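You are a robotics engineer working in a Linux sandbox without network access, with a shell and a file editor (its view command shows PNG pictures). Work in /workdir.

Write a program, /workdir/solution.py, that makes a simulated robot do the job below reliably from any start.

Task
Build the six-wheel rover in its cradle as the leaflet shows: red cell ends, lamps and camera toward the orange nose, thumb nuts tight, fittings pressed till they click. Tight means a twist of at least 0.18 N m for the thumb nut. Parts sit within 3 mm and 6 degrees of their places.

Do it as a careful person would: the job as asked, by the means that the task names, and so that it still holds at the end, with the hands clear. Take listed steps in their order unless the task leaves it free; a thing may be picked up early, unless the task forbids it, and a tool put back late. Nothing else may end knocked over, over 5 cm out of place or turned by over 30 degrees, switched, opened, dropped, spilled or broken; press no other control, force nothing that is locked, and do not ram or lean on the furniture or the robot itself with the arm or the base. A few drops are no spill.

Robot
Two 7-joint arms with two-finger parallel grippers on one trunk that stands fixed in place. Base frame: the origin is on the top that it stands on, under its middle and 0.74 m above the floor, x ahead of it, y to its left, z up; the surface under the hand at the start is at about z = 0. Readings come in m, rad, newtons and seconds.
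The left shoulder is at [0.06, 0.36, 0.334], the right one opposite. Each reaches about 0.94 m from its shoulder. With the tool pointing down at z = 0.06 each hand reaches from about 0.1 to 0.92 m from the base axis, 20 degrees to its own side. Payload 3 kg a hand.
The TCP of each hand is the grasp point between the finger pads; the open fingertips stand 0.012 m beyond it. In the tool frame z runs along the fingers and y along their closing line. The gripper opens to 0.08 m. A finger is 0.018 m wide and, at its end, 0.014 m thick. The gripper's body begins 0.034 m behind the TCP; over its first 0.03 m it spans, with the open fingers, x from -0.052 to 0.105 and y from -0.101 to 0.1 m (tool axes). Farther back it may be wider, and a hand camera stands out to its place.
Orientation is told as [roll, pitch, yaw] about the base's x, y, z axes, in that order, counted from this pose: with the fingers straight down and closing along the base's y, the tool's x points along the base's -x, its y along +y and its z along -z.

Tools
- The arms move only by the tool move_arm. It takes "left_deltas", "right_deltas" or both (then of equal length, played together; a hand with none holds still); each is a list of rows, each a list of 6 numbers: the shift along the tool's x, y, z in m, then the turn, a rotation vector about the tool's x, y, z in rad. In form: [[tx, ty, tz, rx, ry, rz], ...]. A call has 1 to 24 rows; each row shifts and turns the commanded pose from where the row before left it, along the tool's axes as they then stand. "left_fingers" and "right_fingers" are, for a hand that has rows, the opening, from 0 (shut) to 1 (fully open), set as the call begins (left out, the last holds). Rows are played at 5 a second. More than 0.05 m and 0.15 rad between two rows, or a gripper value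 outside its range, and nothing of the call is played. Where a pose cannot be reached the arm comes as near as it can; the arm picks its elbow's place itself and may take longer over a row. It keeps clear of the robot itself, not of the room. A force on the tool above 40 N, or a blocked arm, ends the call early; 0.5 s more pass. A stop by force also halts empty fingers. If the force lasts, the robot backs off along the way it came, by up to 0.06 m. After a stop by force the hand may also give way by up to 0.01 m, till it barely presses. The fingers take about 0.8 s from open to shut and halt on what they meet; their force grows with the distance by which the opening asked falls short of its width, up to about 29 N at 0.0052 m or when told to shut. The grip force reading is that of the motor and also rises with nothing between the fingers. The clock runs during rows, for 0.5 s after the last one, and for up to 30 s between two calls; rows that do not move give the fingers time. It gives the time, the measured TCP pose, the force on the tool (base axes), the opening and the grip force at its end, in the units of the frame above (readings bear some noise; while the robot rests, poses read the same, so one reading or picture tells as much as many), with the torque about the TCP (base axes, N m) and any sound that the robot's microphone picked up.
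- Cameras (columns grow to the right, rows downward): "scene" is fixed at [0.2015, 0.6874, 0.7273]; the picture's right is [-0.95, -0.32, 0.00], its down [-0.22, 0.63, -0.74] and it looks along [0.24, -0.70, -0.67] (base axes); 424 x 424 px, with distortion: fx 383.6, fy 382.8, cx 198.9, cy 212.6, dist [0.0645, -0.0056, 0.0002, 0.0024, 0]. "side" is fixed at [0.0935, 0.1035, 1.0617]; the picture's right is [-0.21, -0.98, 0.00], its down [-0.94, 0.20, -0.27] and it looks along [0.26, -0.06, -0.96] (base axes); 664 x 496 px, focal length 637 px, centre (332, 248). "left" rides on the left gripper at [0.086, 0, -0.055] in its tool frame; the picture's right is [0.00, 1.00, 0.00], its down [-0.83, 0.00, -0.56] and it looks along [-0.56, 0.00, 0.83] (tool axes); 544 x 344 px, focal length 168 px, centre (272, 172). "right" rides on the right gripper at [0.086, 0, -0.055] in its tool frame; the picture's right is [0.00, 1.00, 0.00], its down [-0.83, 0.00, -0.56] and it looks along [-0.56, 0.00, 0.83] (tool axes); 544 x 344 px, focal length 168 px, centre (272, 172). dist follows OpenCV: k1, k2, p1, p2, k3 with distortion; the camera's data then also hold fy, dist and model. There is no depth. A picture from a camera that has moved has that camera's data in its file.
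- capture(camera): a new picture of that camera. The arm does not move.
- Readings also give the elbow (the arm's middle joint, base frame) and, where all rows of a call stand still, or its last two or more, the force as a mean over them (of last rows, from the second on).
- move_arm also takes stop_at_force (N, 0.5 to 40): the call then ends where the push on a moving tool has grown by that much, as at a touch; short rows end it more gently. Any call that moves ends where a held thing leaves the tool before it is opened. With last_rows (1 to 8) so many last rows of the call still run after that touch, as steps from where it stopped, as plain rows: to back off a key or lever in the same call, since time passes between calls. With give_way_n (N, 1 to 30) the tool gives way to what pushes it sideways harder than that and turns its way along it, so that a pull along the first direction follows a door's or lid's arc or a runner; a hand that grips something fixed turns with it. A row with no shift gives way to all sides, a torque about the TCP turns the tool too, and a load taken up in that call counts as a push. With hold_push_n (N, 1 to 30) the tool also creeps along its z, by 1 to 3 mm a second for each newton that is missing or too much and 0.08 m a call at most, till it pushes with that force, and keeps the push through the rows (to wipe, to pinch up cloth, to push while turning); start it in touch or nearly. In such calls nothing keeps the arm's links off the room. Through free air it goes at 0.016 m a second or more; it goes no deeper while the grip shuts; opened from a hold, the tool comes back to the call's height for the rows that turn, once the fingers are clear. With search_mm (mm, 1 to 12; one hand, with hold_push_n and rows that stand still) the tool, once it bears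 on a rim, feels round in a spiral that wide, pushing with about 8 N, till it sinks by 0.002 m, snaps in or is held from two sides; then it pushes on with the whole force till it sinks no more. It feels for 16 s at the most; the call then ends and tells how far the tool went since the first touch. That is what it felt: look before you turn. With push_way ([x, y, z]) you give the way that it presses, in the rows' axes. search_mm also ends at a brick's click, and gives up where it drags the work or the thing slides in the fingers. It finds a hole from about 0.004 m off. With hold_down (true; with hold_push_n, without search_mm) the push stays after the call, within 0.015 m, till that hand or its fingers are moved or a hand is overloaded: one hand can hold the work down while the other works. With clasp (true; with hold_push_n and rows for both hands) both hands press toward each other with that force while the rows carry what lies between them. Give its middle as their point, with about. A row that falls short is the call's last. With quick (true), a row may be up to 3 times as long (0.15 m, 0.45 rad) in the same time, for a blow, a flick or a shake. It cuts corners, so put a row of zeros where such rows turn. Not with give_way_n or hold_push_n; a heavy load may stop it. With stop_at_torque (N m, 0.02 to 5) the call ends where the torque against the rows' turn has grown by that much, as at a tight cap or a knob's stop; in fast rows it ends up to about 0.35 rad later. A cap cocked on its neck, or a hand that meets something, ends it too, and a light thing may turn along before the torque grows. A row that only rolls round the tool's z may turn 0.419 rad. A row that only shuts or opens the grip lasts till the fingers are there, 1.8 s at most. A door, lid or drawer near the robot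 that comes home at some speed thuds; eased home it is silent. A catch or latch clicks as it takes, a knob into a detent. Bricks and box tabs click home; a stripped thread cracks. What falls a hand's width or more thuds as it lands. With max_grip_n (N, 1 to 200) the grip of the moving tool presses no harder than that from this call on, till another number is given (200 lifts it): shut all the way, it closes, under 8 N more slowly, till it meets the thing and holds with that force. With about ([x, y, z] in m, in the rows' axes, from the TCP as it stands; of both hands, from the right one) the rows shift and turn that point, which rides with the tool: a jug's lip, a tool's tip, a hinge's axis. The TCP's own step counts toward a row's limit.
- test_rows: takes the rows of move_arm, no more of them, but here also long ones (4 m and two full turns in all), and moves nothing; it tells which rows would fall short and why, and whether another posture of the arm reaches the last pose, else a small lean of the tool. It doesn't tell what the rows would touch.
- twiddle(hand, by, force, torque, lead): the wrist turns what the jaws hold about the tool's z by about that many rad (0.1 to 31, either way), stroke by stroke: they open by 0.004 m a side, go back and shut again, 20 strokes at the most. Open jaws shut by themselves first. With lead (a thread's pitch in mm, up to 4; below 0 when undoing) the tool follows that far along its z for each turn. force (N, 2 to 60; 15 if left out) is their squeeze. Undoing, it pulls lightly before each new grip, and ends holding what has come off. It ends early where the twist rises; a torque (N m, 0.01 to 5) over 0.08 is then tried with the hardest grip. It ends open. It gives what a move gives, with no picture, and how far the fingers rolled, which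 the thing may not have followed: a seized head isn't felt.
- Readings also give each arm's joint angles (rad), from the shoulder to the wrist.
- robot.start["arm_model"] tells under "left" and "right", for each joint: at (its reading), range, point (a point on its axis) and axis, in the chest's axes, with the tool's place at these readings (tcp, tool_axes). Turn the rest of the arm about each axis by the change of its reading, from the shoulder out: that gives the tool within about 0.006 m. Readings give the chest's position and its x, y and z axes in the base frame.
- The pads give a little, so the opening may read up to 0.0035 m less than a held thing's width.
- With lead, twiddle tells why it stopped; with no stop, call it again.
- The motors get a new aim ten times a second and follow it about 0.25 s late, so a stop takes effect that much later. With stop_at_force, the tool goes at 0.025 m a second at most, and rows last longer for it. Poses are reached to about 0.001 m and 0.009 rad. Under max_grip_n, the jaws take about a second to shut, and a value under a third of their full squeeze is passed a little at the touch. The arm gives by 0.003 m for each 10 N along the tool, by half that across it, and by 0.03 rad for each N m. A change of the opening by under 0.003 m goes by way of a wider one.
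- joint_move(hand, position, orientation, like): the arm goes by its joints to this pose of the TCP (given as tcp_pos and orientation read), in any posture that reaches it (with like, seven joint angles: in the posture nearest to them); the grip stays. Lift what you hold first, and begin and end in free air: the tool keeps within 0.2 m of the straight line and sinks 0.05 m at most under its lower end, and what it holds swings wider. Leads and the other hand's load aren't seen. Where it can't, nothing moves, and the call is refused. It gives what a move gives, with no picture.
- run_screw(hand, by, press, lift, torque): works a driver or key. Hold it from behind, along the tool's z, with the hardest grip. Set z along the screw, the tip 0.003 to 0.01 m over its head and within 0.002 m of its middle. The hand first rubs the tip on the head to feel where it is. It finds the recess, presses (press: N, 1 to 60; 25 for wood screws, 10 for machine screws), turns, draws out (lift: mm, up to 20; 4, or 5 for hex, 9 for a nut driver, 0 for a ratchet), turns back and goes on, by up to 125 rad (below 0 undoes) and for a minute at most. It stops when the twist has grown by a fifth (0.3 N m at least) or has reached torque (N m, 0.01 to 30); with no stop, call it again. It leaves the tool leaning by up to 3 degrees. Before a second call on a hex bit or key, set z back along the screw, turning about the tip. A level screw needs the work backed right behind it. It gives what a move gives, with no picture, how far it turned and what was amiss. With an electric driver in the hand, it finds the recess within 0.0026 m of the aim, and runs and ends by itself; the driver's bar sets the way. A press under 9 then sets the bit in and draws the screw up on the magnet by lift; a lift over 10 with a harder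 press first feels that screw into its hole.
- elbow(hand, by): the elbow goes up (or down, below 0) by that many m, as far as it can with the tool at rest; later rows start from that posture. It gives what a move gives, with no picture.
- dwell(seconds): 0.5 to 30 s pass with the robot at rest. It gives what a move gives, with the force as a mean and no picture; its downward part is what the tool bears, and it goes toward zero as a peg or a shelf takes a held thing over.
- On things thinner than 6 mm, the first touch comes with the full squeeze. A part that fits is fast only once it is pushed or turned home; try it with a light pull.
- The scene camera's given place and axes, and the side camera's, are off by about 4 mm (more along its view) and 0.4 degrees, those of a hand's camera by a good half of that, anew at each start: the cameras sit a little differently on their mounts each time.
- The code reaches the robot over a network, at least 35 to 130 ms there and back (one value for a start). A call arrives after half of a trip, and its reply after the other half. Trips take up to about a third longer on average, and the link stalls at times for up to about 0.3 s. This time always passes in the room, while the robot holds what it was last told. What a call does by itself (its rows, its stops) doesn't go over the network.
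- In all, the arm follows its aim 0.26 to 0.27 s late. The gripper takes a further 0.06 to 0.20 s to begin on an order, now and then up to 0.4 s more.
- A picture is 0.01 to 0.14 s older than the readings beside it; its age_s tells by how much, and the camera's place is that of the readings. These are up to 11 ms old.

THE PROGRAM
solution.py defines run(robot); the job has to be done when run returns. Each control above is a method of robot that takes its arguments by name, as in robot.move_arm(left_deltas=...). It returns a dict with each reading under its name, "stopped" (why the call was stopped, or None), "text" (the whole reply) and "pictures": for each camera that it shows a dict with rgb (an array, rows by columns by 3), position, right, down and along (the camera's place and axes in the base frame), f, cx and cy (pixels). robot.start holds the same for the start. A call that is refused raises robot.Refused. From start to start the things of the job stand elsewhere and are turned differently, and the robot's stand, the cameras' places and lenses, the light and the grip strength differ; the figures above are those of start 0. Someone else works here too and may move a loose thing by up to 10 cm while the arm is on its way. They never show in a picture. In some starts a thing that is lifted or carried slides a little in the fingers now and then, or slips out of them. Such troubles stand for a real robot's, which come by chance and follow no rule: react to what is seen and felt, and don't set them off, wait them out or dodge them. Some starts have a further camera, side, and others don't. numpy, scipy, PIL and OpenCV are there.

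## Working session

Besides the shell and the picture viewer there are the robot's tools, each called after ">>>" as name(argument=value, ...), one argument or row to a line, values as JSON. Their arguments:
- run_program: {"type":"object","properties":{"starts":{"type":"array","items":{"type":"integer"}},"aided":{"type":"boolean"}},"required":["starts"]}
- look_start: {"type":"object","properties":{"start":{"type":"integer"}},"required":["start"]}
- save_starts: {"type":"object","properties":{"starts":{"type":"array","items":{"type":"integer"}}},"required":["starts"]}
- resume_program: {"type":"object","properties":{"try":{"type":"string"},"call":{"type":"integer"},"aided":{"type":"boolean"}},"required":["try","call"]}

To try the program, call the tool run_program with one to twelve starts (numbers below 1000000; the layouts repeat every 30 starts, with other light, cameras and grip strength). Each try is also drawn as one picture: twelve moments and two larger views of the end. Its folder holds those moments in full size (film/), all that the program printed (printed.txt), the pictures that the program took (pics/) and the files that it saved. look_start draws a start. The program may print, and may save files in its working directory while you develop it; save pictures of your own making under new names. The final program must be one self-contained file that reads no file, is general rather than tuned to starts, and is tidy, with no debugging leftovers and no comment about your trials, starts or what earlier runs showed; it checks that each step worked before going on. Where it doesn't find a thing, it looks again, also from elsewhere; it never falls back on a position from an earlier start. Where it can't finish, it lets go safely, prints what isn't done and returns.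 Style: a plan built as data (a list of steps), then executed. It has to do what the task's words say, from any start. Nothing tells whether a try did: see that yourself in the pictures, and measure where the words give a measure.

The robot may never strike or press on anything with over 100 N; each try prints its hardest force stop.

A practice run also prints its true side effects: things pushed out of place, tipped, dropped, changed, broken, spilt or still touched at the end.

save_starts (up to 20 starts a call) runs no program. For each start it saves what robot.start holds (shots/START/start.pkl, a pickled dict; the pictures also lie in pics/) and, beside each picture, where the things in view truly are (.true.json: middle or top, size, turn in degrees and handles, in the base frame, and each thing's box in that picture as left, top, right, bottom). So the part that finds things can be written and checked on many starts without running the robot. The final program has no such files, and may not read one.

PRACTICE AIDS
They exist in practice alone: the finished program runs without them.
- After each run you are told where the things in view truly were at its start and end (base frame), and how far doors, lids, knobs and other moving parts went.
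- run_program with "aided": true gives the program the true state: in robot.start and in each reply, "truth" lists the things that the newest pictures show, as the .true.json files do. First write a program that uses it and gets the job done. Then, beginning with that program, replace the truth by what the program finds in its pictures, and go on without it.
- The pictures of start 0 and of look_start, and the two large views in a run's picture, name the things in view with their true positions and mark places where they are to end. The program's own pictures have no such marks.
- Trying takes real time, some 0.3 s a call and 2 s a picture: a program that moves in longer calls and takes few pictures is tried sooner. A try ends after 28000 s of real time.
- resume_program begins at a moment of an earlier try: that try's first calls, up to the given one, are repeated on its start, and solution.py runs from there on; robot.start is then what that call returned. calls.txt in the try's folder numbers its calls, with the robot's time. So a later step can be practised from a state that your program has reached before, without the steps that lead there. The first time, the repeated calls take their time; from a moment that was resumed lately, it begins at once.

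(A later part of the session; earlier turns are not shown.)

```bash
cd /workdir; cat src/s3_vision.py src/s4_arm.py
```

```text
from s2_models import *  # SECTION

# ======================================================================================
# Pictures: drawing what is expected in them, and measuring a thing's pose by its edges.
# ======================================================================================


@dataclass(eq=False)
class Body:
    """A shape at a place in the world."""
    shape: Shape
    place: np.ndarray


def camera_pose(picture):
    axes = np.stack([picture['right'], picture['down'], picture['along']], 1)
    return pose(1000 * np.array(picture['position']), rot(rotvec(axes)))


class View:
    """One picture of a hand's camera."""

    def __init__(self, hand, picture):
        self.hand, self.opening = hand, hand.opening
        self.rgb = picture['rgb'].astype(np.float32)
        self.height, self.width = self.rgb.shape[:2]
        self.focal, self.centre = picture['f'], np.array([picture['cx'], picture['cy']]) - 0.5
        self.reported = camera_pose(picture)
        self.free = self.clear_of_gripper()

    @property
    def camera(self):
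        return self.hand.base @ self.reported @ self.hand.mount_error

    @property
    def tool(self):
        return self.hand.base @ self.reported @ inv(self.hand.mount)

    def clear_of_gripper(self):
        gripper = Shape(finger_solids(self.opening) + palm_solids()[:2])
        _, index = self.draw([Body(gripper, self.tool)])
        free = cv2.erode((index < 0).astype(np.uint8), np.ones((7, 7), np.uint8), borderValue=0)
        return free > 0

    def pixels(self, points):
        """Pixels and depths of points given in the camera's frame."""
        depth = np.maximum(points[..., 2], 1e-3)
        return points[..., :2] / depth[..., None] * self.focal + self.centre, depth

    def project(self, points):
        return self.pixels(apply(inv(self.camera), points))

    def rays(self, pixels):
        return unit(np.c_[(pixels - self.centre) / self.focal, np.ones(len(pixels))])

    def read(self, image, pixels):
        """The image's values at the pixels; those outside it read its border."""
        u, v = np.moveaxis(np.rint(pixels).clip(0, [self.width - 1, self.height - 1]).astype(np.intp), -1, 0)
        return image[v, u]

    def draw(self, bodies):
        """Inverse depth and the number of the nearest solid (-1: none) at every pixel."""
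        nearness = np.zeros((self.height, self.width), np.float32)
        index = np.full(nearness.shape, -1, np.int16)
        xs = ((np.arange(self.width) - self.centre[0]) / self.focal).astype(np.float32)
        ys = ((np.arange(self.height) - self.centre[1]) / self.focal).astype(np.float32)[:, None]
        numbers = itertools.count()
        for body in bodies:
            shape, eye = body.shape, inv(body.place) @ self.camera
            corners, depths = self.pixels(apply(inv(eye), shape.corners))
            boxes = np.c_[corners.min(1), corners.max(1) + 2].clip(0, [self.width, self.height] * 2).astype(int)
            boxes[depths.min(1) < 1] = 0, 0, self.width, self.height
            room = shape.offsets - shape.normals @ eye[:3, 3]
            slopes = (shape.normals @ eye[:3, :3] / np.where(room == 0, 1e-6, room)[..., None]).astype(np.float32)
            for solid, (u0, v0, u1, v1), planes, sides, depth, number in zip(shape.solids, boxes, slopes, room, depths, numbers):
                if u0 >= u1 or v0 >= v1 or depth.max() < 1 or sides.min() >= 0:
                    continue
                entry, leave = np.inf, np.float32(0)
                for (a, b, c), side in zip(planes[:None if solid.is_round else 6], sides):
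                    w = a * xs[u0:u1] + (b * ys[v0:v1] + c)
                    entry, leave = (np.minimum(entry, w), leave) if side < 0 else (entry, np.maximum(leave, w))
                hit = (entry > leave) & (entry > nearness[v0:v1, u0:u1])
                nearness[v0:v1, u0:u1][hit], index[v0:v1, u0:u1][hit] = entry[hit], number
        return nearness, index

    def edges_of(self, body, cover, spacing):
        """The body's edges that should show: points, tangents (in its frame) and weights.

        cover is the inverse depth of whatever else may stand in front of it."""
        shape, eye = body.shape, inv(body.place) @ self.camera
        origin = eye[:3, 3]
        step = spacing * np.linalg.norm(origin - shape.centres, axis=1).clip(60).mean() / self.focal
        points, tangents, owner = shape.outline(origin, step)
        pixels, depth = self.pixels(apply(inv(eye), points))
        keep = np.nonzero((depth > 20) & self.read(self.free, pixels) & (self.read(cover, pixels) * (depth - 4) < 1))[0]
        away = points[keep] - origin
        keep = keep[shape.cast(origin, unit(away))[0] > np.linalg.norm(away, axis=1) - 0.8]
        points, tangents, owner, pixels = points[keep], tangents[keep], owner[keep], pixels[keep]
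        across = self.across(inv(eye), points, tangents)
        sides = [shape.cast(origin, self.rays(pixels + s * across) @ eye[:3, :3].T)[1:] for s in (-2.5, -1.2, 1.2, 2.5)]
        colours = np.array([s.colour for s in shape.solids] + ['none'])
        far_a, near_a, near_b, far_b = (colours[solid] for solid, _ in sides)
        crease = (sides[1][1] * sides[2][1]).sum(1) < 0.5
        keep = (((sides[1][0] == owner) | (sides[2][0] == owner)) & ((near_a != near_b) | crease)
                & (far_a == near_a) & (far_b == near_b))
        return points[keep], tangents[keep], np.where(near_a != near_b, 1.0, 0.5)[keep]

    def across(self, to_camera, points, tangents):
        along = unit(self.pixels(apply(to_camera, points + 0.1 * tangents))[0] - self.pixels(apply(to_camera, points))[0])
        return np.c_[-along[:, 1], along[:, 0]]

    def edge_rows(self, to_camera, edges, reach):
        """For each edge point: how it moves with the camera's seat (6) and with the thing (6), how far off
        the picture's edge lies, how clear that is, and its weight."""
        points, tangents, weights = edges
        seen = apply(to_camera, points)
        (pixels, depth), across = self.pixels(seen), self.across(to_camera, points, tangents)
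        slope = np.c_[across, -(across * seen[:, :2]).sum(1) / depth] * (self.focal / depth)[:, None]
        own = slope @ to_camera[:3, :3]
        miss, clear = self.nearest_edge(pixels, across, reach)
        return np.c_[-slope, np.cross(slope, seen), own, np.cross(points, own), miss, clear, weights]

    def nearest_edge(self, pixels, across, reach):
        """How far across from each pixel the picture has an edge, and how clear that edge is (0 to 1)."""
        steps = np.arange(-reach - 1.5, reach + 1.6, 0.5)
        grid = pixels[:, None] + steps[:, None] * across[:, None]
        profile = 0
        for aside in (-0.8, 0, 0.8):
            at = (grid + aside * np.c_[across[:, 1], -across[:, 0]][:, None]).astype(np.float32)
            profile = profile + cv2.remap(self.rgb, at[..., 0], at[..., 1], cv2.INTER_CUBIC) / 3
        profile = profile.clip(1, 255)
        level = profile.mean((1, 2), keepdims=True)
        light = level * (profile / level) ** 2.2 / 2.2
        slope, steps = np.linalg.norm(light[:, 4:] - light[:, :-4], axis=2), steps[2:-2]
        peak = (slope[:, 1:-1] > slope[:, 2:]) & (slope[:, 1:-1] >= slope[:, :-2])
        merit = peak * slope[:, 1:-1] ** 0.7 * np.exp(-0.5 * (steps[1:-1] / (0.6 * reach)) ** 2)
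        row, best = np.arange(len(pixels)), merit.argmax(1) + 1
        a, b, c = (slope[row, best + k] for k in (-1, 0, 1))
        return (steps[best] + 0.25 * (a - c) / np.minimum(a - 2 * b + c, -1e-6),
                (merit.max(1) > 0) * np.clip((b - 4) / 20, 0, 1))


def stiffness(shift, turn):
    """The weight of a belief that a pose is right within so many mm and degrees."""
    return np.diag(1 / np.r_[np.broadcast_to(shift, 3), np.broadcast_to(turn, 3) * DEG] ** 2)


def robust_step(rows, prior, drift, reach):
    """The correction that fits most of the measured edges, and the share of them that it fits."""
    jacobian, (miss, clear, weights) = rows[:, :-3], rows[:, -3:].T
    step = np.zeros(len(prior))
    for width in (0.8, 0.6, 0.4, 0.3, 0.3):
        w = clear * weights / (1 + ((miss - jacobian @ step) / (width * reach)) ** 2) ** 2
        step = np.linalg.solve(jacobian.T @ (jacobian * w[:, None]) + prior, jacobian.T @ (w * miss) - prior @ drift)
    return step, np.average((np.abs(miss - jacobian @ step) < 0.7) * np.minimum(1, 4 * clear), weights=weights)


def fit_edges(body, views, covers, belief, reaches=(4, 3, 2, 1.5), spacing=2.0):
    """The body's place that best matches the pictures' edges, and the share of its edges that were found."""
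    place, support, edges, drawn_at = body.place, 0.0, None, None
    for reach in reaches:
        if drawn_at is None or np.any(np.array(gap(drawn_at, place)) > (2, 0.06)):
            edges, drawn_at = [v.edges_of(Body(body.shape, place), c, spacing) for v, c in zip(views, covers)], place
        rows = [v.edge_rows(inv(v.camera) @ place, e, reach)[:, 6:] for v, e in zip(views, edges) if len(e[0])]
        if not rows:
            break
        step, support = robust_step(np.concatenate(rows), belief, untwist(inv(body.place) @ place), reach)
        place = place @ twist(step)
    return place, support


def finger_edges():
    """The edges of the white strips on the open fingers, in the tool frame."""
    lines = [((8.7, e * a, b), (8.7, e * c, d)) for e in BOTH
             for a, b, c, d in ((48.65, -4, 48.65, 10), (53.5, -4, 53.5, 10), (43, 11.3, 52.5, 11.3))]
    points = np.concatenate([np.linspace(p, q, 10) for p, q in lines])
    return points, np.repeat([unit(np.subtract(q, p)) for p, q in lines], 10, 0), np.full(len(points), 4.0)


def calibrate(hand, views, shape):
    """Corrects the seat of the hand's camera, and the hand's idea of the world, from pictures of the shape
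    that stands at the world's origin.  Returns the share of edges that were found."""
    prior = linalg.block_diag(stiffness(5, 0.4), stiffness(20, (0.05, 0.05, 5)))
    for k, reach in enumerate((8, 8, 6, 6, 4, 4, 3, 3, 2, 2, 1.5, 1.5)):
        if k % 4 == 0:
            edges = [v.edges_of(Body(shape, pose()), np.zeros(v.free.shape), 3) for v in views]
        rows = [v.edge_rows(inv(v.camera), e, reach) for v, e in zip(views, edges) if len(e[0])]
        if reach <= 4:
            rows += [v.edge_rows(inv(v.camera) @ v.tool, finger_edges(), reach) * np.repeat([1, 0, 1], (6, 6, 3)) for v in views]
        lean = np.r_[np.zeros(3), np.cross(hand.base[:3, 2], Z)]
        step, support = robust_step(np.concatenate(rows), prior, np.r_[untwist(hand.mount_error), lean], reach)
        hand.mount_error, hand.base = hand.mount_error @ twist(step[:6]), inv(twist(step[6:])) @ hand.base
    return support
from s3_vision import *  # SECTION

# ======================================================================================
# The arms.
# ======================================================================================

ROW_SHIFT, ROW_TURN, ROWS_PER_CALL = 48.0, 0.145, 24
FULL_OPENING = 80.0


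class Trouble(Exception):
    """A step did not go as it should."""


class Arm:
    """Kinematics of one arm in the robot's base frame, for many postures at once."""

    def __init__(self, model, chest):
        self.at = np.array(model['at'])
        self.low, self.high = np.array(model['range']).T
        self.points, self.axes = apply(chest, 1000 * np.array(model['point'])), unit(model['axis']) @ chest[:3, :3].T
        self.tool = chest @ pose(1000 * np.array(model['tcp']), rot(rotvec(np.array(model['tool_axes']).T)))
        self.cross = np.array([np.cross(np.eye(3), a) for a in self.axes])

    def forward(self, joints):
        """A point on each joint's axis, the axes, and the tool's pose."""
        turn = (joints - self.at)[..., None, None]
        turns = np.eye(3) + np.sin(turn) * self.cross + (1 - np.cos(turn)) * (self.cross @ self.cross)
        r, t, points, axes = np.tile(np.eye(3), (len(joints), 1, 1)), 0, [], []
        for j in range(7):
            points.append(r @ self.points[j] + t)
            axes.append(r @ self.axes[j])
            r = r @ turns[:, j]
            t = points[-1] - r @ self.points[j]
        return np.stack(points, 1), np.stack(axes, 1), pose(t, r) @ self.tool

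    def natural(self, tools):
        """Elbow-up postures to begin the search for these poses with."""
        wrist = tools[:, :3, 3] - 200 * tools[:, :3, 2] - self.points[0]
        bearing = np.arctan2(wrist[:, 1], wrist[:, 0])
        upright = rot(np.cross(tools[:, :3, 2], -Z) / np.sinc(np.arccos(-tools[:, 2, 2].clip(-0.99, 1)) / np.pi)[:, None]) @ tools[:, :3, :3]
        side, middle = self.axes[0, 2], (self.low[6] + self.high[6]) / 2
        joints = np.tile([0, -0.2, 0, 2.1, 0, 1.2, 0], (len(tools), 1))
        joints[:, 0] = side * bearing
        roll = side * (bearing - np.arctan2(-upright[:, 0, 1], upright[:, 1, 1]))
        joints[:, 6] = (roll - middle + np.pi) % (2 * np.pi) - np.pi + middle
        return joints.clip(self.low + 0.2, self.high - 0.2)

    def inverse(self, tools, joints=None, rounds=36):
        """Joint angles for the poses, and which of them are reached."""
        joints = self.natural(tools) if joints is None else np.array(np.broadcast_to(joints, (len(tools), 7)))
        low, high = self.low + 0.05, self.high - 0.05
        for k in range(rounds):
            points, axes, now = self.forward(joints)
            miss = np.c_[(tools - now)[:, :3, 3] / 1000, 0.3 * rotvec(tools[:, :3, :3] @ now[:, :3, :3].transpose(0, 2, 1))]
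            jacobian = np.concatenate([np.cross(axes, now[:, None, :3, 3] - points) / 1000, 0.3 * axes], 2).transpose(0, 2, 1)
            room = np.minimum(joints - low, high - joints)
            ease = (0.1 * np.sign(low + high - 2 * joints) * (1 - room / 0.3).clip(0, 1)
                    - joints * [0, 0, 0.15, 0, 0.045, 0, 0]) * (k < rounds - 8)
            free = jacobian * (room / 0.15).clip(0.02, 1)[:, None]
            push = np.linalg.solve(free @ jacobian.transpose(0, 2, 1) + 2e-4 * np.eye(6), miss[..., None] - jacobian @ ease[..., None])
            step = ease + (free.transpose(0, 2, 1) @ push)[..., 0]
            joints = (joints + step * np.minimum(1, 0.4 / np.abs(step).max(1).clip(1e-9))[:, None]).clip(low, high)
        return joints, np.linalg.norm(miss, axis=1) < 1e-3

    def room(self, joints):
        """How far the nearest joint is from the end of its range."""
        return np.minimum(joints - self.low, self.high - joints).min(-1)


class Hand:
    """One gripper with its arm and camera, moved in world coordinates."""

    def __init__(self, robot, name):
        start = robot.start
        self.robot, self.name = robot, name
        chest = pose(1000 * np.array(start['chest position']), np.array(start['chest axes']).T)
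        self.arm = Arm(start['arm_model'][name], chest)
        self.base = pose()          # the robot's base frame in the world, as this arm reads it
        self.mount_error = pose()   # how the camera sits, against how it is said to
        self.note(start)
        self.mount = inv(self.reported) @ camera_pose(start['pictures'][name])

    def note(self, reply):
        def reading(key):
            return np.array(reply[f'{self.name}_{key}'], float)

        self.reported = pose(1000 * reading('tcp_pos'), Rotation.from_euler('xyz', reading('orientation')).as_matrix() @ TOOL_DOWN)
        self.joints, self.opening = reading('joint angles'), 1000 * reading('opening')
        self.force = self.base[:3, :3] @ reading('ft_force')
        self.torque = self.base[:3, :3] @ reading('wrist_torque')
        self.stopped, self.text = reply.get('stopped'), reply['text']

    @property
    def pose(self):
        return self.base @ self.reported

    def look(self):
        return View(self, self.robot.capture(camera=self.name)['pictures'][self.name])

    def reach(self, tools, joints=None):
        return self.arm.inverse(inv(self.base) @ tools, joints)

    def rows(self, waypoints, step=ROW_SHIFT):
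        poses = [self.pose]
        for goal in waypoints:
            shift, turn = gap(poses[-1], goal)
            n = int(np.ceil(max(shift / step, turn / ROW_TURN, 1e-6)))
            poses += list(between(poses[-1], goal, np.arange(1, n + 1) / n))
        poses = np.array(poses)
        return (untwist(inv(poses[:-1]) @ poses[1:]) / [1000, 1000, 1000, 1, 1, 1]).tolist() if len(poses) > 1 else []

    def move(self, waypoints=(), opening=None, still=0, step=ROW_SHIFT, **options):
        """Goes through the poses, then stands for so many rows.  Returns whether nothing stopped it."""
        rows = self.rows(waypoints, step) + [[0.0] * 6] * still
        if opening is not None:
            options[f'{self.name}_fingers'] = float(np.clip(opening / FULL_OPENING, 0, 1))
        for k in range(0, len(rows), ROWS_PER_CALL):
            self.note(self.robot.move_arm(**{f'{self.name}_deltas': rows[k:k + ROWS_PER_CALL]}, **options))
            if self.stopped:
                return False
        return True

    def swing(self, tool, joints):
        """Goes by the joints; for free air only."""
        goal = inv(self.base) @ tool
        self.note(self.robot.joint_move(hand=self.name, position=(goal[:3, 3] / 1000).tolist(), like=joints.tolist(),
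                                        orientation=Rotation.from_matrix(goal[:3, :3] @ TOOL_DOWN).as_euler('xyz').tolist()))
```

```bash
cd /workdir; cat dev/exp.py dev/rec.py dev/off.py solution.py
```

```text
"""helpers for mechanics experiments"""
import sys,re,os,json,pickle; sys.path[:0]=['/workdir/src','/workdir/dev']
from s4_arm import *
from rec import *
np.set_printoptions(suppress=True,precision=2,linewidth=160)
def station(n):
    T=[t for c in('side','scene','left','right') for t in json.load(open(f'/workdir/shots/{n%30}/pics/000_{c}.true.json'))['things'] if t['name']=='camera mast'][0]['centre']
    return pose((T[0]*1000-150,T[1]*1000+180,0),rot(-90*DEG*Z))
def tool(p,yaw=0,pitch=0,roll=0):
    """yaw 0: camera toward the robot (world -y)"""
    return pose(p,rot(Z*(90+yaw)*DEG)@rot(Y*pitch*DEG)@rot(X*roll*DEG)@TOOL_DOWN)
def show(T): return f'{T[:3,3].round(1)} {(Rotation.from_matrix(T[:3,:3]).as_euler("xyz")/DEG).round(1)}'
class Ex:
    def __init__(s,robot,resume=None):
        s.n=int(re.search(r'start(\d+)',os.getcwd()).group(1))
        if resume:
            c=calls(resume); st=dict(c[0][2]); st.update({k:v for k,v in robot.start.items() if k not in('pictures','arm_model')}); now=robot.start
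            s.rb=Rec(robot); s.rb.start=c[0][2]
        else: s.rb=Rec(robot)
        s.say=s.rb.say; s.H={h:Hand(s.rb,h) for h in('left','right')}; s.views=[]
        for h in s.H.values():
            h.base=inv(station(s.n))
            if resume: h.base,h.mount_error=pickle.load(open(f'/workdir/dev/cal{s.n}.pkl','rb'))[h.name]; h.note(now)
    def go(s,h,T,opening=None,still=1):
        q,ok=h.reach(T[None]); assert ok[0],'no ik'
        n=max(2,int(np.ceil(np.abs(q[0]-h.joints).max()/0.02))); f=np.linspace(0,1,n+1)[1:]
        P=h.base@h.arm.forward(h.joints+f[:,None]*(q[0]-h.joints))[2]; P[-1]=T
        P[:,2,3]=np.maximum(P[:,2,3],h.pose[2,3]+f*(T[2,3]-h.pose[2,3]))
        way=[]; last=h.pose
        for a,b in zip(P[:-1],P[1:]):
            d,t=gap(last,b)
            if d>ROW_SHIFT or t>ROW_TURN: way.append(a); last=a
        h.move(way+[T],opening,still=still); s.say('  go err',np.array(gap(h.pose,T)).round(3),'dq',(h.joints-q[0]).round(2))
    def park(s,h):
        e=1 if h.name=='left' else -1
        if h.pose[2,3]<200: h.move([shifted(h.pose,Z*(200-h.pose[2,3]))])
        s.go(h,h.base@pose((200,e*660,380),rot(Z*e*1.0)@TOOL_DOWN),still=0)
    def look(s,h): v=h.look(); s.views.append(v); return v
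    def calib(s,h):
        vs=[]; e=1 if h.name=='left' else -1
        for T in (tool((0,40,300),0,29),tool((-30*e,30,135),0,43),tool((20,0,135),-83,6),tool((40*e,20,135),0,-6),tool((-20,0,135),83,6)):
            s.go(h,T,still=2); vs.append(s.look(h))
        sh=Shape(chassis_solids()+cradle_solids())
        s.say('calib',h.name,calibrate(h,vs,sh),untwist(h.mount_error))
        pickle.dump({k:(x.base,x.mount_error) for k,x in s.H.items()},open(f'/workdir/dev/cal{s.n}.pkl','wb'))
    def fit(s,shape,T,vs,belief=None,others=(),reaches=(6,6,4,4,3,2,1.5),name=''):
        cov=[cv2.dilate(v.draw(list(others))[0],np.ones((3,3))) for v in vs]
        T2,sup=fit_edges(Body(shape,T),vs,cov,stiffness(5,5) if belief is None else belief,reaches,2)
        s.say('  fit',name,show(T2),'sup %.2f'%sup,'moved',untwist(inv(T)@T2)/[1,1,1,DEG,DEG,DEG]); return T2
    def truth(s,name):
        s.say('  truth',[(t['centre'],t['yaw'],t['tilt']) for t in s.rb.last.get('truth',{}).get('things',[]) if name in t['name']] if isinstance(s.rb.last.get('truth'),dict) else [(t['centre'],t['yaw'],t['tilt']) for t in s.rb.last.get('truth',[]) if name in t['name']])
    def pick(x,h,name,shape,T,g,w,belief=None):
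        G=T@g; x.go(h,shifted(G,Z*120),80,2); vs=[x.look(h)]; h.move([shifted(G,Z*50)],still=2); vs.append(x.look(h))
        T=x.fit(shape,T,vs,belief,name=name); G=T@g
        h.move([shifted(G,Z*25)],min(80,w+10),still=1); h.move([G],stop_at_force=8); x.say('  at grasp',untwist(inv(G)@h.pose).round(3))
        h.move(opening=0,still=1); held=inv(h.pose)@T; x.look(h)
        h.move([shifted(h.pose,Z*110)],still=2); v=x.look(h)
        held=inv(v.tool)@x.fit(shape,v.tool@held,[v],stiffness(0.7,2),name='held',reaches=(4,3,2,1.5)); return held
    def insert(x,h,name,shape,held,seat,w,err=(0,0,0),up=14,forces=(3,6,10,15,20),push=20,search=None,release=True):
        G=shifted(seat,err)@inv(held); x.go(h,shifted(G,Z*80)); h.move([shifted(G,Z*(up+14))],still=2); x.look(h)
        h.move([shifted(G,Z*up)],still=1); x.say('  hover',show(h.pose@held)); x.look(h)
        for f in forces:
            h.move([shifted(G,-Z*8)],stop_at_force=f,step=4); x.say('  part',show(inv(seat)@h.pose@held))
            if 'heard' in h.text: break
        if push: h.move(still=5,hold_push_n=push,push_way=(-h.pose[2,:3]).tolist(),**({'search_mm':search} if search else {})); x.say('  part',show(inv(seat)@h.pose@held),'tq',h.torque); x.look(h)
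        if not release: return
        h.move(opening=min(80,w+8),still=3); h.move([shifted(h.pose,Z*50)],still=2); v=x.look(h); x.truth(name)
        x.fit(shape,seat,[v],stiffness(1,3),name='seated'); h.move([shifted(h.pose,Z*60)])
    def press(x,h,p,yaw=0,forces=(3,8,15,25)):
        G=tool(np.array(p)+12*Z,yaw); x.go(h,shifted(G,Z*60),0); h.move([shifted(G,Z*16)],still=1)
        for f in forces:
            h.move([shifted(G,-Z*8)],stop_at_force=f,step=4); x.say('  tip',h.pose[:3,3]-G[:3,3])
            if 'heard' in h.text: break
        h.move([shifted(G,Z*90)])
    def P(x,c,yaw,off): return inv(station(x.n))@pose(c,rot(Z*yaw*DEG))@pose(-np.array(off))
def grasp(p,y,tilt=0): return pose(p,frame(-Z,y)@rot(Y*tilt*DEG))
def best(h,T,g):
    c=np.array([g,g@pose(r=rot(Z*np.pi))]); o=[h.reach(t@c) for t in T]; return c[np.argmax(np.min([h.arm.room(q)*k for q,k in o],0))]
"""development recorder: logs every call with its reply"""
import pickle,time,os,sys,numpy as np
STD=('left_','right_','chest','time_s','left joints','right joints')
def extra(r): return ' | '.join(l for l in r['text'].split('\n') if not l.startswith(STD)).replace('the force on the tool changed by as much as was asked; the commanded pose now lies on the row\'s line, as far along as the tool got','force')
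class Rec:
    def __init__(s,robot,verbose=True):
        s.robot=robot; s.start=robot.start; s.Refused=robot.Refused; s.f=open('calls.pkl','wb'); s.n=0; s.npic=0; s.log=open('log.txt','w',buffering=1); s.t0=time.time(); s.t=0
        pickle.dump(('start',{},robot.start),s.f)
    def say(s,*a): print(*a,file=s.log)
    def __getattr__(s,name):
        fn=getattr(s.robot,name)
        def call(**kw):
            s.n+=1
            try: r=fn(**kw)
            except s.Refused as e:
                pickle.dump((name,kw,str(e)),s.f); s.say(f'#{s.n} {name} REFUSED',e); raise
            pickle.dump((name,kw,r),s.f); s.f.flush(); s.last=r
            if name=='capture': s.say(f'#{s.n} pic {s.npic}',kw['camera']); s.npic+=1; return r
            if name=='test_rows': s.say(f'#{s.n} test',r['text'][:200].replace('\n',' | ')); return r
            h=kw.get('hand') or ('left' if 'left_deltas' in kw else 'right' if 'right_deltas' in kw else getattr(s,'h','left')); s.h=h
            o=' '.join(f'{k}={len(v) if k.endswith("deltas") else np.round(v,3).tolist()}' for k,v in kw.items() if k not in('hand','like','position','orientation'))
            s.say(f'#{s.n} t={r["time_s"]} {name} {o.replace("_deltas","").replace(h+"_fingers","f")} ->',np.round(np.array(r[h+'_tcp_pos'])*1000,1).tolist(),'F',r[h+'_ft_force'],'op %.1f'%(1000*r[h+'_opening']),extra(r))
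            return r
        return call
def calls(d):
    f=open(d+'/calls.pkl','rb'); out=[]
    while True:
        try: out.append(pickle.load(f))
        except (EOFError,pickle.UnpicklingError): return out
"""offline helpers: recorded pictures as Views"""
import sys,glob,pickle,time,json; sys.path[:0]=['/workdir/src','/workdir/tools','/workdir/dev']
from s3_vision import *
np.set_printoptions(suppress=True,precision=2,linewidth=160)
def rd_pose(r,h): return pose(1000*np.array(r[h+'_tcp_pos']),Rotation.from_euler('xyz',r[h+'_orientation']).as_matrix()@TOOL_DOWN)
def pic_pose(p): return pose(1000*np.array(p['position']),rot(rotvec(np.stack([p['right'],p['down'],p['along']],1))))
class H:
    def __init__(s,name,n):
        st=pickle.load(open(f'/workdir/shots/{n%30}/start.pkl','rb'))
        s.name=name; s.opening=80; s.mount_error=pose(); s.base=pose()
def station(n):
    T=[t for c in('side','scene','left','right') for t in json.load(open(f'/workdir/shots/{n%30}/pics/000_{c}.true.json'))['things'] if t['name']=='camera mast'][0]['centre']
    return pose((T[0]*1000-150,T[1]*1000+180,0),rot(-90*DEG*Z))
def load(run):
    d=glob.glob(f'/workdir/runs/{run}')[0]; n=int(d.split('start')[-1])
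    S=pickle.load(open(d+'/shots.pkl','rb')); hands={h:H(h,n) for h in('left','right')}
    for h in hands.values():
        h.base=inv(station(n))
        M=[untwist(inv(rd_pose(s['read'],h.name))@pic_pose(s['pic'])) for s in S if s['cam']==h.name]
        if M: h.mount=twist(np.median(M,0))
    V=[]
    for s in S:
        h=hands[s['cam']]; h.opening=1000*s['read'][h.name+'_opening']; v=View(h,s['pic']); v.tag=s['tag']; v.truth=s.get('truth'); V.append(v)
    return n,hands,V
def u8(v): return (255*(v.rgb/255.)**0.8).astype(np.uint8)
def over(v,bodies,sc=2,step=2.):
    im=cv2.resize(u8(v),None,fx=sc,fy=sc,interpolation=cv2.INTER_CUBIC)
    near,_=v.draw(bodies); near=cv2.erode(near,np.ones((3,3)))
    for b in bodies:
        eye=apply(inv(b.place),v.camera[:3,3]); 
        if not any(s.sharp for s in b.shape.solids): continue
        P=apply(b.place,b.shape.outline(eye,step)[0]); uv,z=v.project(P)
        k=(z>10)&(v.read(near,uv)*(z-1.5)<1); uv=np.rint((uv[k]+0.5)*sc-0.5).astype(int); uv=uv[(uv>=0).all(1)&(uv<im.shape[1::-1]).all(1)]
        im[uv[:,1],uv[:,0]]=(255,255,0)
    return im
def zoom(v,c,half,n=240,bodies=(),step=None):
    C=v.camera; d=unit(c-C[:3,3]); D=np.linalg.norm(c-C[:3,3]); up=Z if abs(d[2])<0.97 else Y
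    r=unit(np.cross(d,up)); dn=np.cross(d,r); g=(np.arange(n)-(n-1)/2)/(n/2)*half
    uv=v.project(c+g[None,:,None]*r+g[:,None,None]*dn)[0].astype(np.float32)
    im=cv2.remap(u8(v),uv[...,0],uv[...,1],cv2.INTER_CUBIC)
    for b in bodies:
        eye=apply(inv(b.place),C[:3,3]); P=np.concatenate([s.outline(eye,step or half/20)[0] for s in b.shape.solids])
        P=P[b.shape.cast(eye,unit(P-eye))[0]>np.linalg.norm(P-eye,axis=1)-0.8]; q=apply(b.place,P)-C[:3,3]
        uv=np.rint(np.c_[q@r,q@dn]/(q@d)[:,None]*D/half*n/2+(n-1)/2).astype(int); uv=uv[(uv>=0).all(1)&(uv<n).all(1)]
        im[uv[:,1],uv[:,0]]=(255,255,0)
    return im
def label(im,t): cv2.putText(im,str(t),(3,14),0,0.45,(255,0,255),1); return im
def save(rows,name='a'):
    rows=[r for r in rows if len(r)]
    W=max(sum(i.shape[1] for i in r) for r in rows)
    cv2.imwrite(f'/workdir/v/{name}.png',np.vstack([np.pad(np.hstack(r),((0,0),(0,W-sum(i.shape[1] for i in r)),(0,0))) for r in rows])[:,:,::-1])
def grid(ims,cols,name='a'): save([ims[i:i+cols] for i in range(0,len(ims),cols)],name)
def calib(hands,V,tags=('high','cal'),show=True):
    sh=Shape(chassis_solids()+cradle_solids())
    for h in hands.values():
        vs=[v for v in V if v.hand is h and v.tag in tags]; t=time.time(); b=h.base
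        s=calibrate(h,vs,sh); x=untwist(h.mount_error); y=untwist(b@inv(h.base))
        if show: print(h.name,'sup %.2f'%s,'mount',x[:3],x[3:]/DEG,'station',y[:3],y[3:]/DEG,'%.1fs'%(time.time()-t))
def replay(run,cal=None):
    from rec import calls
    from s4_arm import Hand
    d=glob.glob(f'/workdir/runs/{run}*')[0]; n=int(d.split('start')[-1]); C=calls(d)
    class Rb: start=C[0][2]
    hands={h:Hand(Rb,h) for h in('left','right')}; V=[]
    for h in hands.values(): h.base,h.mount_error=pickle.load(open(cal or f'/workdir/dev/cal{n}.pkl','rb'))[h.name]
    for k,(name,kw,r) in enumerate(C[1:]):
        if isinstance(r,str) or name=='test_rows': continue
        if name=='capture': v=View(hands[kw['camera']],r['pictures'][kw['camera']]); v.call=k+1; v.truth=r.get('truth'); V.append(v)
        else:
            for h in hands.values(): h.note(r)
    return hands,V
import sys; sys.path.insert(0,'/workdir/dev')
from exp import *
def run(robot):
    x=Ex(robot,'/workdir/runs/010_start11'); L,R=x.H['left'],x.H['right']; P=x.P
    x.press(L,(-170,30,10),forces=(3,)); x.press(L,(-35,-36,35),forces=(3,)); x.press(L,(-100,-170,0),forces=(3,))
    bumper=Shape(bumper_solids()); T=P((418,214,18),-3,(0,0,8)); seat=pose((-128,0,BLOCK_TOP)); g=best(L,[T,seat],grasp((0,0,16),X))
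    held=x.pick(L,'bumper',bumper,T,g,18); x.insert(L,'bumper',bumper,held,seat,18)
    x.park(L); print('calls',x.rb.n)
    wheel=Shape(wheel_solids('blue'))
    T=P((425,-300,39),107+180,(0,11.5,11.3)); seat=pose((0,36,PLATE_TOP)); g=best(R,[T,seat],grasp((0,0,20),X))
    held=x.pick(R,'wheel',wheel,T,g,34); x.insert(R,'blue',wheel,held,seat,34)
    T=P((259,-142,39),-150+180,(0,11.5,11.3)); seat=pose((70,36,PLATE_TOP)); g=best(R,[T,seat],grasp((0,26,39),Y))
    held=x.pick(R,'wheel',wheel,T,g,19); x.insert(R,'blue',wheel,held,seat,19,forces=(3,6),push=0); x.press(R,(70,34,59),yaw=90)
    print('calls',x.rb.n)
    lamp=Shape(lamp_solids()); T=pose((54.2,-97.9,10),rot(-25.4*DEG*Z)); seat=pose((128,0,BLOCK_TOP)); g=best(R,[T,seat],grasp((0,0,17),Y))
    held=x.pick(R,'lamp',lamp,T,g,56); x.insert(R,'lamp',lamp,held,seat,56,err=(2,2,0),forces=(4,),search=5)
    print('calls',x.rb.n)
    deck=Shape(deck_solids()); T=P((482,14,18),-85,(0,0,0)); seat=pose((0,0,DECK_FOOT)); g=best(R,[T,seat],grasp((0,0,21),Y))
    held=x.pick(R,'deck',deck,T,g,24); x.insert(R,'deck',deck,held,seat,24,up=22,forces=(3,6),push=10)
    x.park(R); print('calls',x.rb.n)
    nut=Shape(nut_solids()); T=P((464,372,17),-13,(0,0,7)); seat=pose((-96,0,DECK_TOP)); g=grasp((0,0,14),-Y)
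    T=pose(T[:3,3],rot(90*DEG*Z)); g=best(L,[T,seat],grasp((0,0,14),Y))
    held=x.pick(L,'nut',nut,T,g,25,stiffness(5,(3,3,0.01))); x.insert(L,'nut',nut,held,seat,25,up=18,forces=(3,),push=5,release=False)
    print('calls',x.rb.n)
    for k in range(3):
        L.note(x.rb.twiddle(hand='left',by=15,torque=0.25,lead=1.5,force=15)); x.say(x.rb.last['text']); x.look(L); x.truth('nut')
```

View /workdir/start0/pics/000_side.png

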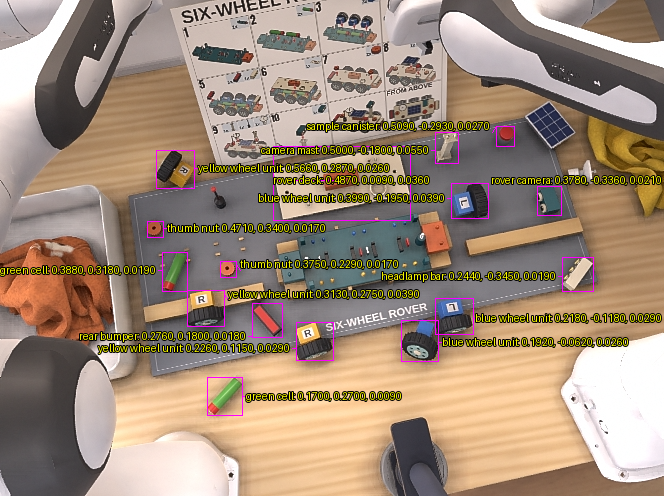

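```bash
cd /workdir; ls runs runs/010_start11 runs/011_start11 v; cat runs/010_start11/log.txt | cut -c1-200 | tail -60; cat runs/011*/log.txt | cut -c1-200 | tail -30
```

```text
runs:
003_start0
004_start22
005_start0
006_start0
007_start0
008_start11
008_start14
008_start20
008_start22
008_start27
008_start9
009_start11
010_start11
011_start11

runs/010_start11:
calls.pkl
calls.txt
film
film.png
log.txt
pics
printed.txt
solution.py

runs/011_start11:
calls.pkl
calls.txt
film
film.png
log.txt
printed.txt
solution.py

v:
a.png
lay0.png
lay1.png
lay2.png
lay3.png
lay4.png
leaf.png
leaf_s.png
s0_side.png
#65 t=113.6 move_arm left=4 -> [349.9, 89.1, 81.7] F [0.0, -0.2, -0.6] op 16.3 
#66 pic 26 left
#67 t=114.7 move_arm left=2 -> [349.3, 90.1, 65.1] F [0.1, 0.1, 0.1] op 16.3 
  hover [-40.1  -0.2  51.7] [-0.2 -0.2  0.1]
#68 pic 27 left
#69 t=116.5 move_arm left=9 stop_at_force=3 -> [349.7, 89.8, 58.2] F [0.2, 0.4, -0.8] op 16.3 stopped in row 6 (left hand): the force on the tool changed by as much as was asked; the commanded pose no
  part [0.2 0.2 6.8] [-0.2 -0.2  0.1]
#70 t=117.5 move_arm left=6 stop_at_force=5 -> [350.0, 90.0, 57.9] F [0.5, 1.2, 0.6] op 16.3 stopped in row 2 (left hand): the force on the tool changed by as much as was asked; the commanded pose now
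  part [0.  0.5 6.5] [-0.2 -0.2 -0. ]
#71 t=118.9 move_arm left=6 stop_at_force=8 -> [349.4, 90.3, 56.1] F [-1.5, -0.3, -2.7] op 16.3 stopped in row 4 (left hand): the force on the tool changed by as much as was asked; the commanded pose 
  part [-0.4  0.1  4.7] [ 0.4  0.1 -0. ]
#72 t=120.6 move_arm left=5 stop_at_force=8 -> [349.8, 89.9, 52.5] F [-1.3, 0.6, 1.0] op 16.3 heard: snap | stopped in row 5 (left hand): the force on the tool changed by as much as was asked; the com
  part [0.  0.4 1.1] [ 0.   0.1 -0. ]
#73 t=122.2 move_arm left=5 hold_push_n=20 -> [349.9, 89.8, 52.2] F [-5.4, 4.0, 19.0] op 16.3 
  part [0.1 0.5 0.8] [ 0.3  0.1 -0.1]
#74 pic 28 left
#75 t=124.6 move_arm left=3 f=0.325 -> [349.8, 89.9, 52.3] F [-0.6, 1.2, -0.4] op 25.6 
#76 t=126.0 move_arm left=4 -> [349.1, 90.8, 95.7] F [-0.6, 0.3, -0.9] op 25.6 
#77 pic 29 left
  truth [([0.35, 0.09, 0.049], -90.0, 2), ([0.588, 0.371, 0.009], 144.0, 0)]
  fit seated [-36.7   0.2  36. ] [-0.  -1.7 -1. ] sup 0.80 moved [ 3.34  0.16 -2.02 -0.02 -1.65 -1.04]
#78 t=127.1 move_arm left=2 -> [349.0, 91.3, 165.9] F [0.5, 0.0, 1.0] op 25.6 
#79 t=131.5 move_arm left=19 f=1.0 -> [587.8, 370.4, 133.5] F [0.1, 0.8, 0.1] op 80.0 
  go err [0.88 0.01] dq [ 0.24 -0.04 -0.23  0.01  0.15 -0.02 -0.1 ]
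#80 pic 30 left
#81 t=133.0 move_arm left=4 -> [586.5, 371.0, 64.1] F [0.6, -0.6, 0.2] op 80.0 
#82 pic 31 left
  fit cell [-320.7  238.    -1.1] [  -0.    -0.  -125.4] sup 0.93 moved [-0.22  0.26 -1.08 -0.   -0.04  0.6 ]
#83 t=134.6 move_arm left=2 f=0.35 -> [587.4, 369.9, 37.0] F [-0.3, -0.9, -0.1] op 27.7 
#84 t=136.3 move_arm left=1 stop_at_force=8 -> [586.9, 369.2, 12.7] F [-1.0, 0.2, 0.2] op 27.7 
  at grasp [ 0.4   1.16 -0.2   0.   -0.01  0.  ]
#85 t=137.5 move_arm left=1 f=0.0 -> [586.8, 369.3, 12.6] F [-0.1, 0.4, 0.3] op 16.8 
#86 pic 32 left
#87 t=139.1 move_arm left=5 -> [586.6, 369.3, 111.5] F [0.5, 0.3, 0.0] op 16.8 
#88 pic 33 left
  fit held [-320.1  236.2   97.2] [  -1.    -0.1 -125.9] sup 0.86 moved [ 0.13  0.7  -0.37 -0.99 -0.08 -0.49]
#89 t=143.2 move_arm left=17 -> [350.3, 11.9, 143.2] F [-0.4, 0.3, -0.2] op 16.8 
  go err [2.27 0.01] dq [-0.61  0.01  0.59  0.   -0.08  0.    0.05]
#90 t=144.6 move_arm left=4 -> [350.0, 9.1, 82.3] F [0.1, 0.1, -0.8] op 16.8 
#91 pic 34 left
#92 t=145.7 move_arm left=2 -> [350.4, 10.3, 66.3] F [-0.9, -0.7, -0.8] op 16.8 
  hover [39.8  0.8 52.2] [-0.2 -0.1 -0.1]
#93 pic 35 left
#94 t=147.6 move_arm left=10 stop_at_force=3 -> [349.6, 10.0, 59.0] F [0.0, 0.8, -1.7] op 16.8 stopped in row 6 (left hand): the force on the tool changed by as much as was asked; the commanded pose n
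  part [0.1 0.  6.9] [-0.2 -0.1 -0.1]
#95 t=148.8 move_arm left=6 stop_at_force=5 -> [350.0, 10.2, 57.7] F [0.6, 0.2, -2.5] op 16.8 stopped in row 3 (left hand): the force on the tool changed by as much as was asked; the commanded pose no
  part [-0.2  0.5  5.6] [ 0.   0.1 -0.1]
#96 t=150.1 move_arm left=5 stop_at_force=8 -> [350.0, 10.2, 56.7] F [-0.1, 0.4, -2.0] op 16.8 stopped in row 4 (left hand): the force on the tool changed by as much as was asked; the commanded pose n
  part [-0.2  0.5  4.6] [ 0.   0.1 -0.1]
#97 t=152.0 move_arm left=5 stop_at_force=8 -> [349.9, 9.8, 52.6] F [-0.2, 1.0, 0.7] op 16.8 heard: snap | stopped in row 5 (left hand): the force on the tool changed by as much as was asked; the comm
  part [0.2 0.4 0.5] [ 0.   0.1 -0.1]
#98 t=153.6 move_arm left=5 hold_push_n=20 -> [350.1, 9.7, 52.3] F [-5.4, 3.4, 19.9] op 16.8 
  part [0.3 0.6 0.2] [ 0.3 -0.  -0.1]
#99 pic 36 left
#100 t=156.2 move_arm left=3 f=0.325 -> [349.9, 9.8, 52.3] F [0.2, 0.2, 0.9] op 25.6 
#101 t=157.6 move_arm left=4 -> [350.1, 11.0, 94.1] F [0.7, 0.4, 0.2] op 25.6 
#102 pic 37 left
  truth [([0.35, 0.09, 0.049], -90.0, 2), ([0.35, 0.01, 0.049], -90.0, 6)]
  fit seated [43.5 -0.1 36. ] [-0.  -1.9  0.9] sup 0.83 moved [ 3.52 -0.07 -2.05  0.01 -1.91  0.89]
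#103 t=158.7 move_arm left=2 -> [349.7, 10.9, 164.6] F [1.2, -0.1, 0.9] op 25.6 
#1 t=162.1 move_arm left=14 f=0.0 -> [379.0, 219.2, 81.5] F [-0.4, 0.7, -0.2] op 0.0 
  go err [0.53 0.  ] dq [-0.37  0.    0.35 -0.   -0.09  0.    0.07]
#2 t=163.1 move_arm left=2 -> [378.5, 220.4, 37.5] F [0.2, 0.8, -0.6] op 0.0 
#3 t=164.6 move_arm left=7 stop_at_force=3 -> [378.8, 219.5, 27.5] F [-0.2, 1.4, 2.4] op 0.0 stopped in row 5 (left hand): force
  tip [ 0.14 -0.47  6.03]
#4 t=165.6 move_arm left=2 -> [379.7, 220.1, 112.1] F [-0.4, 0.0, -0.5] op 0.0 
#5 t=167.2 move_arm left=5 f=0.0 -> [314.1, 84.1, 106.7] F [-0.1, 0.5, 0.0] op 0.0 
  go err [1.06 0.01] dq [-0.71  0.    0.71 -0.   -0.    0.   -0.  ]
#6 t=168.2 move_arm left=2 -> [313.1, 84.4, 62.6] F [-0.1, -0.9, -0.2] op 0.0 
#7 t=170.0 move_arm left=7 stop_at_force=3 -> [312.8, 85.1, 48.2] F [-1.1, -0.1, 0.4] op 0.0 stopped in row 6 (left hand): force
  tip [-0.47 -0.51  1.68]
#8 t=171.1 move_arm left=2 -> [313.2, 83.5, 136.4] F [0.7, -0.1, 0.6] op 0.0 
```

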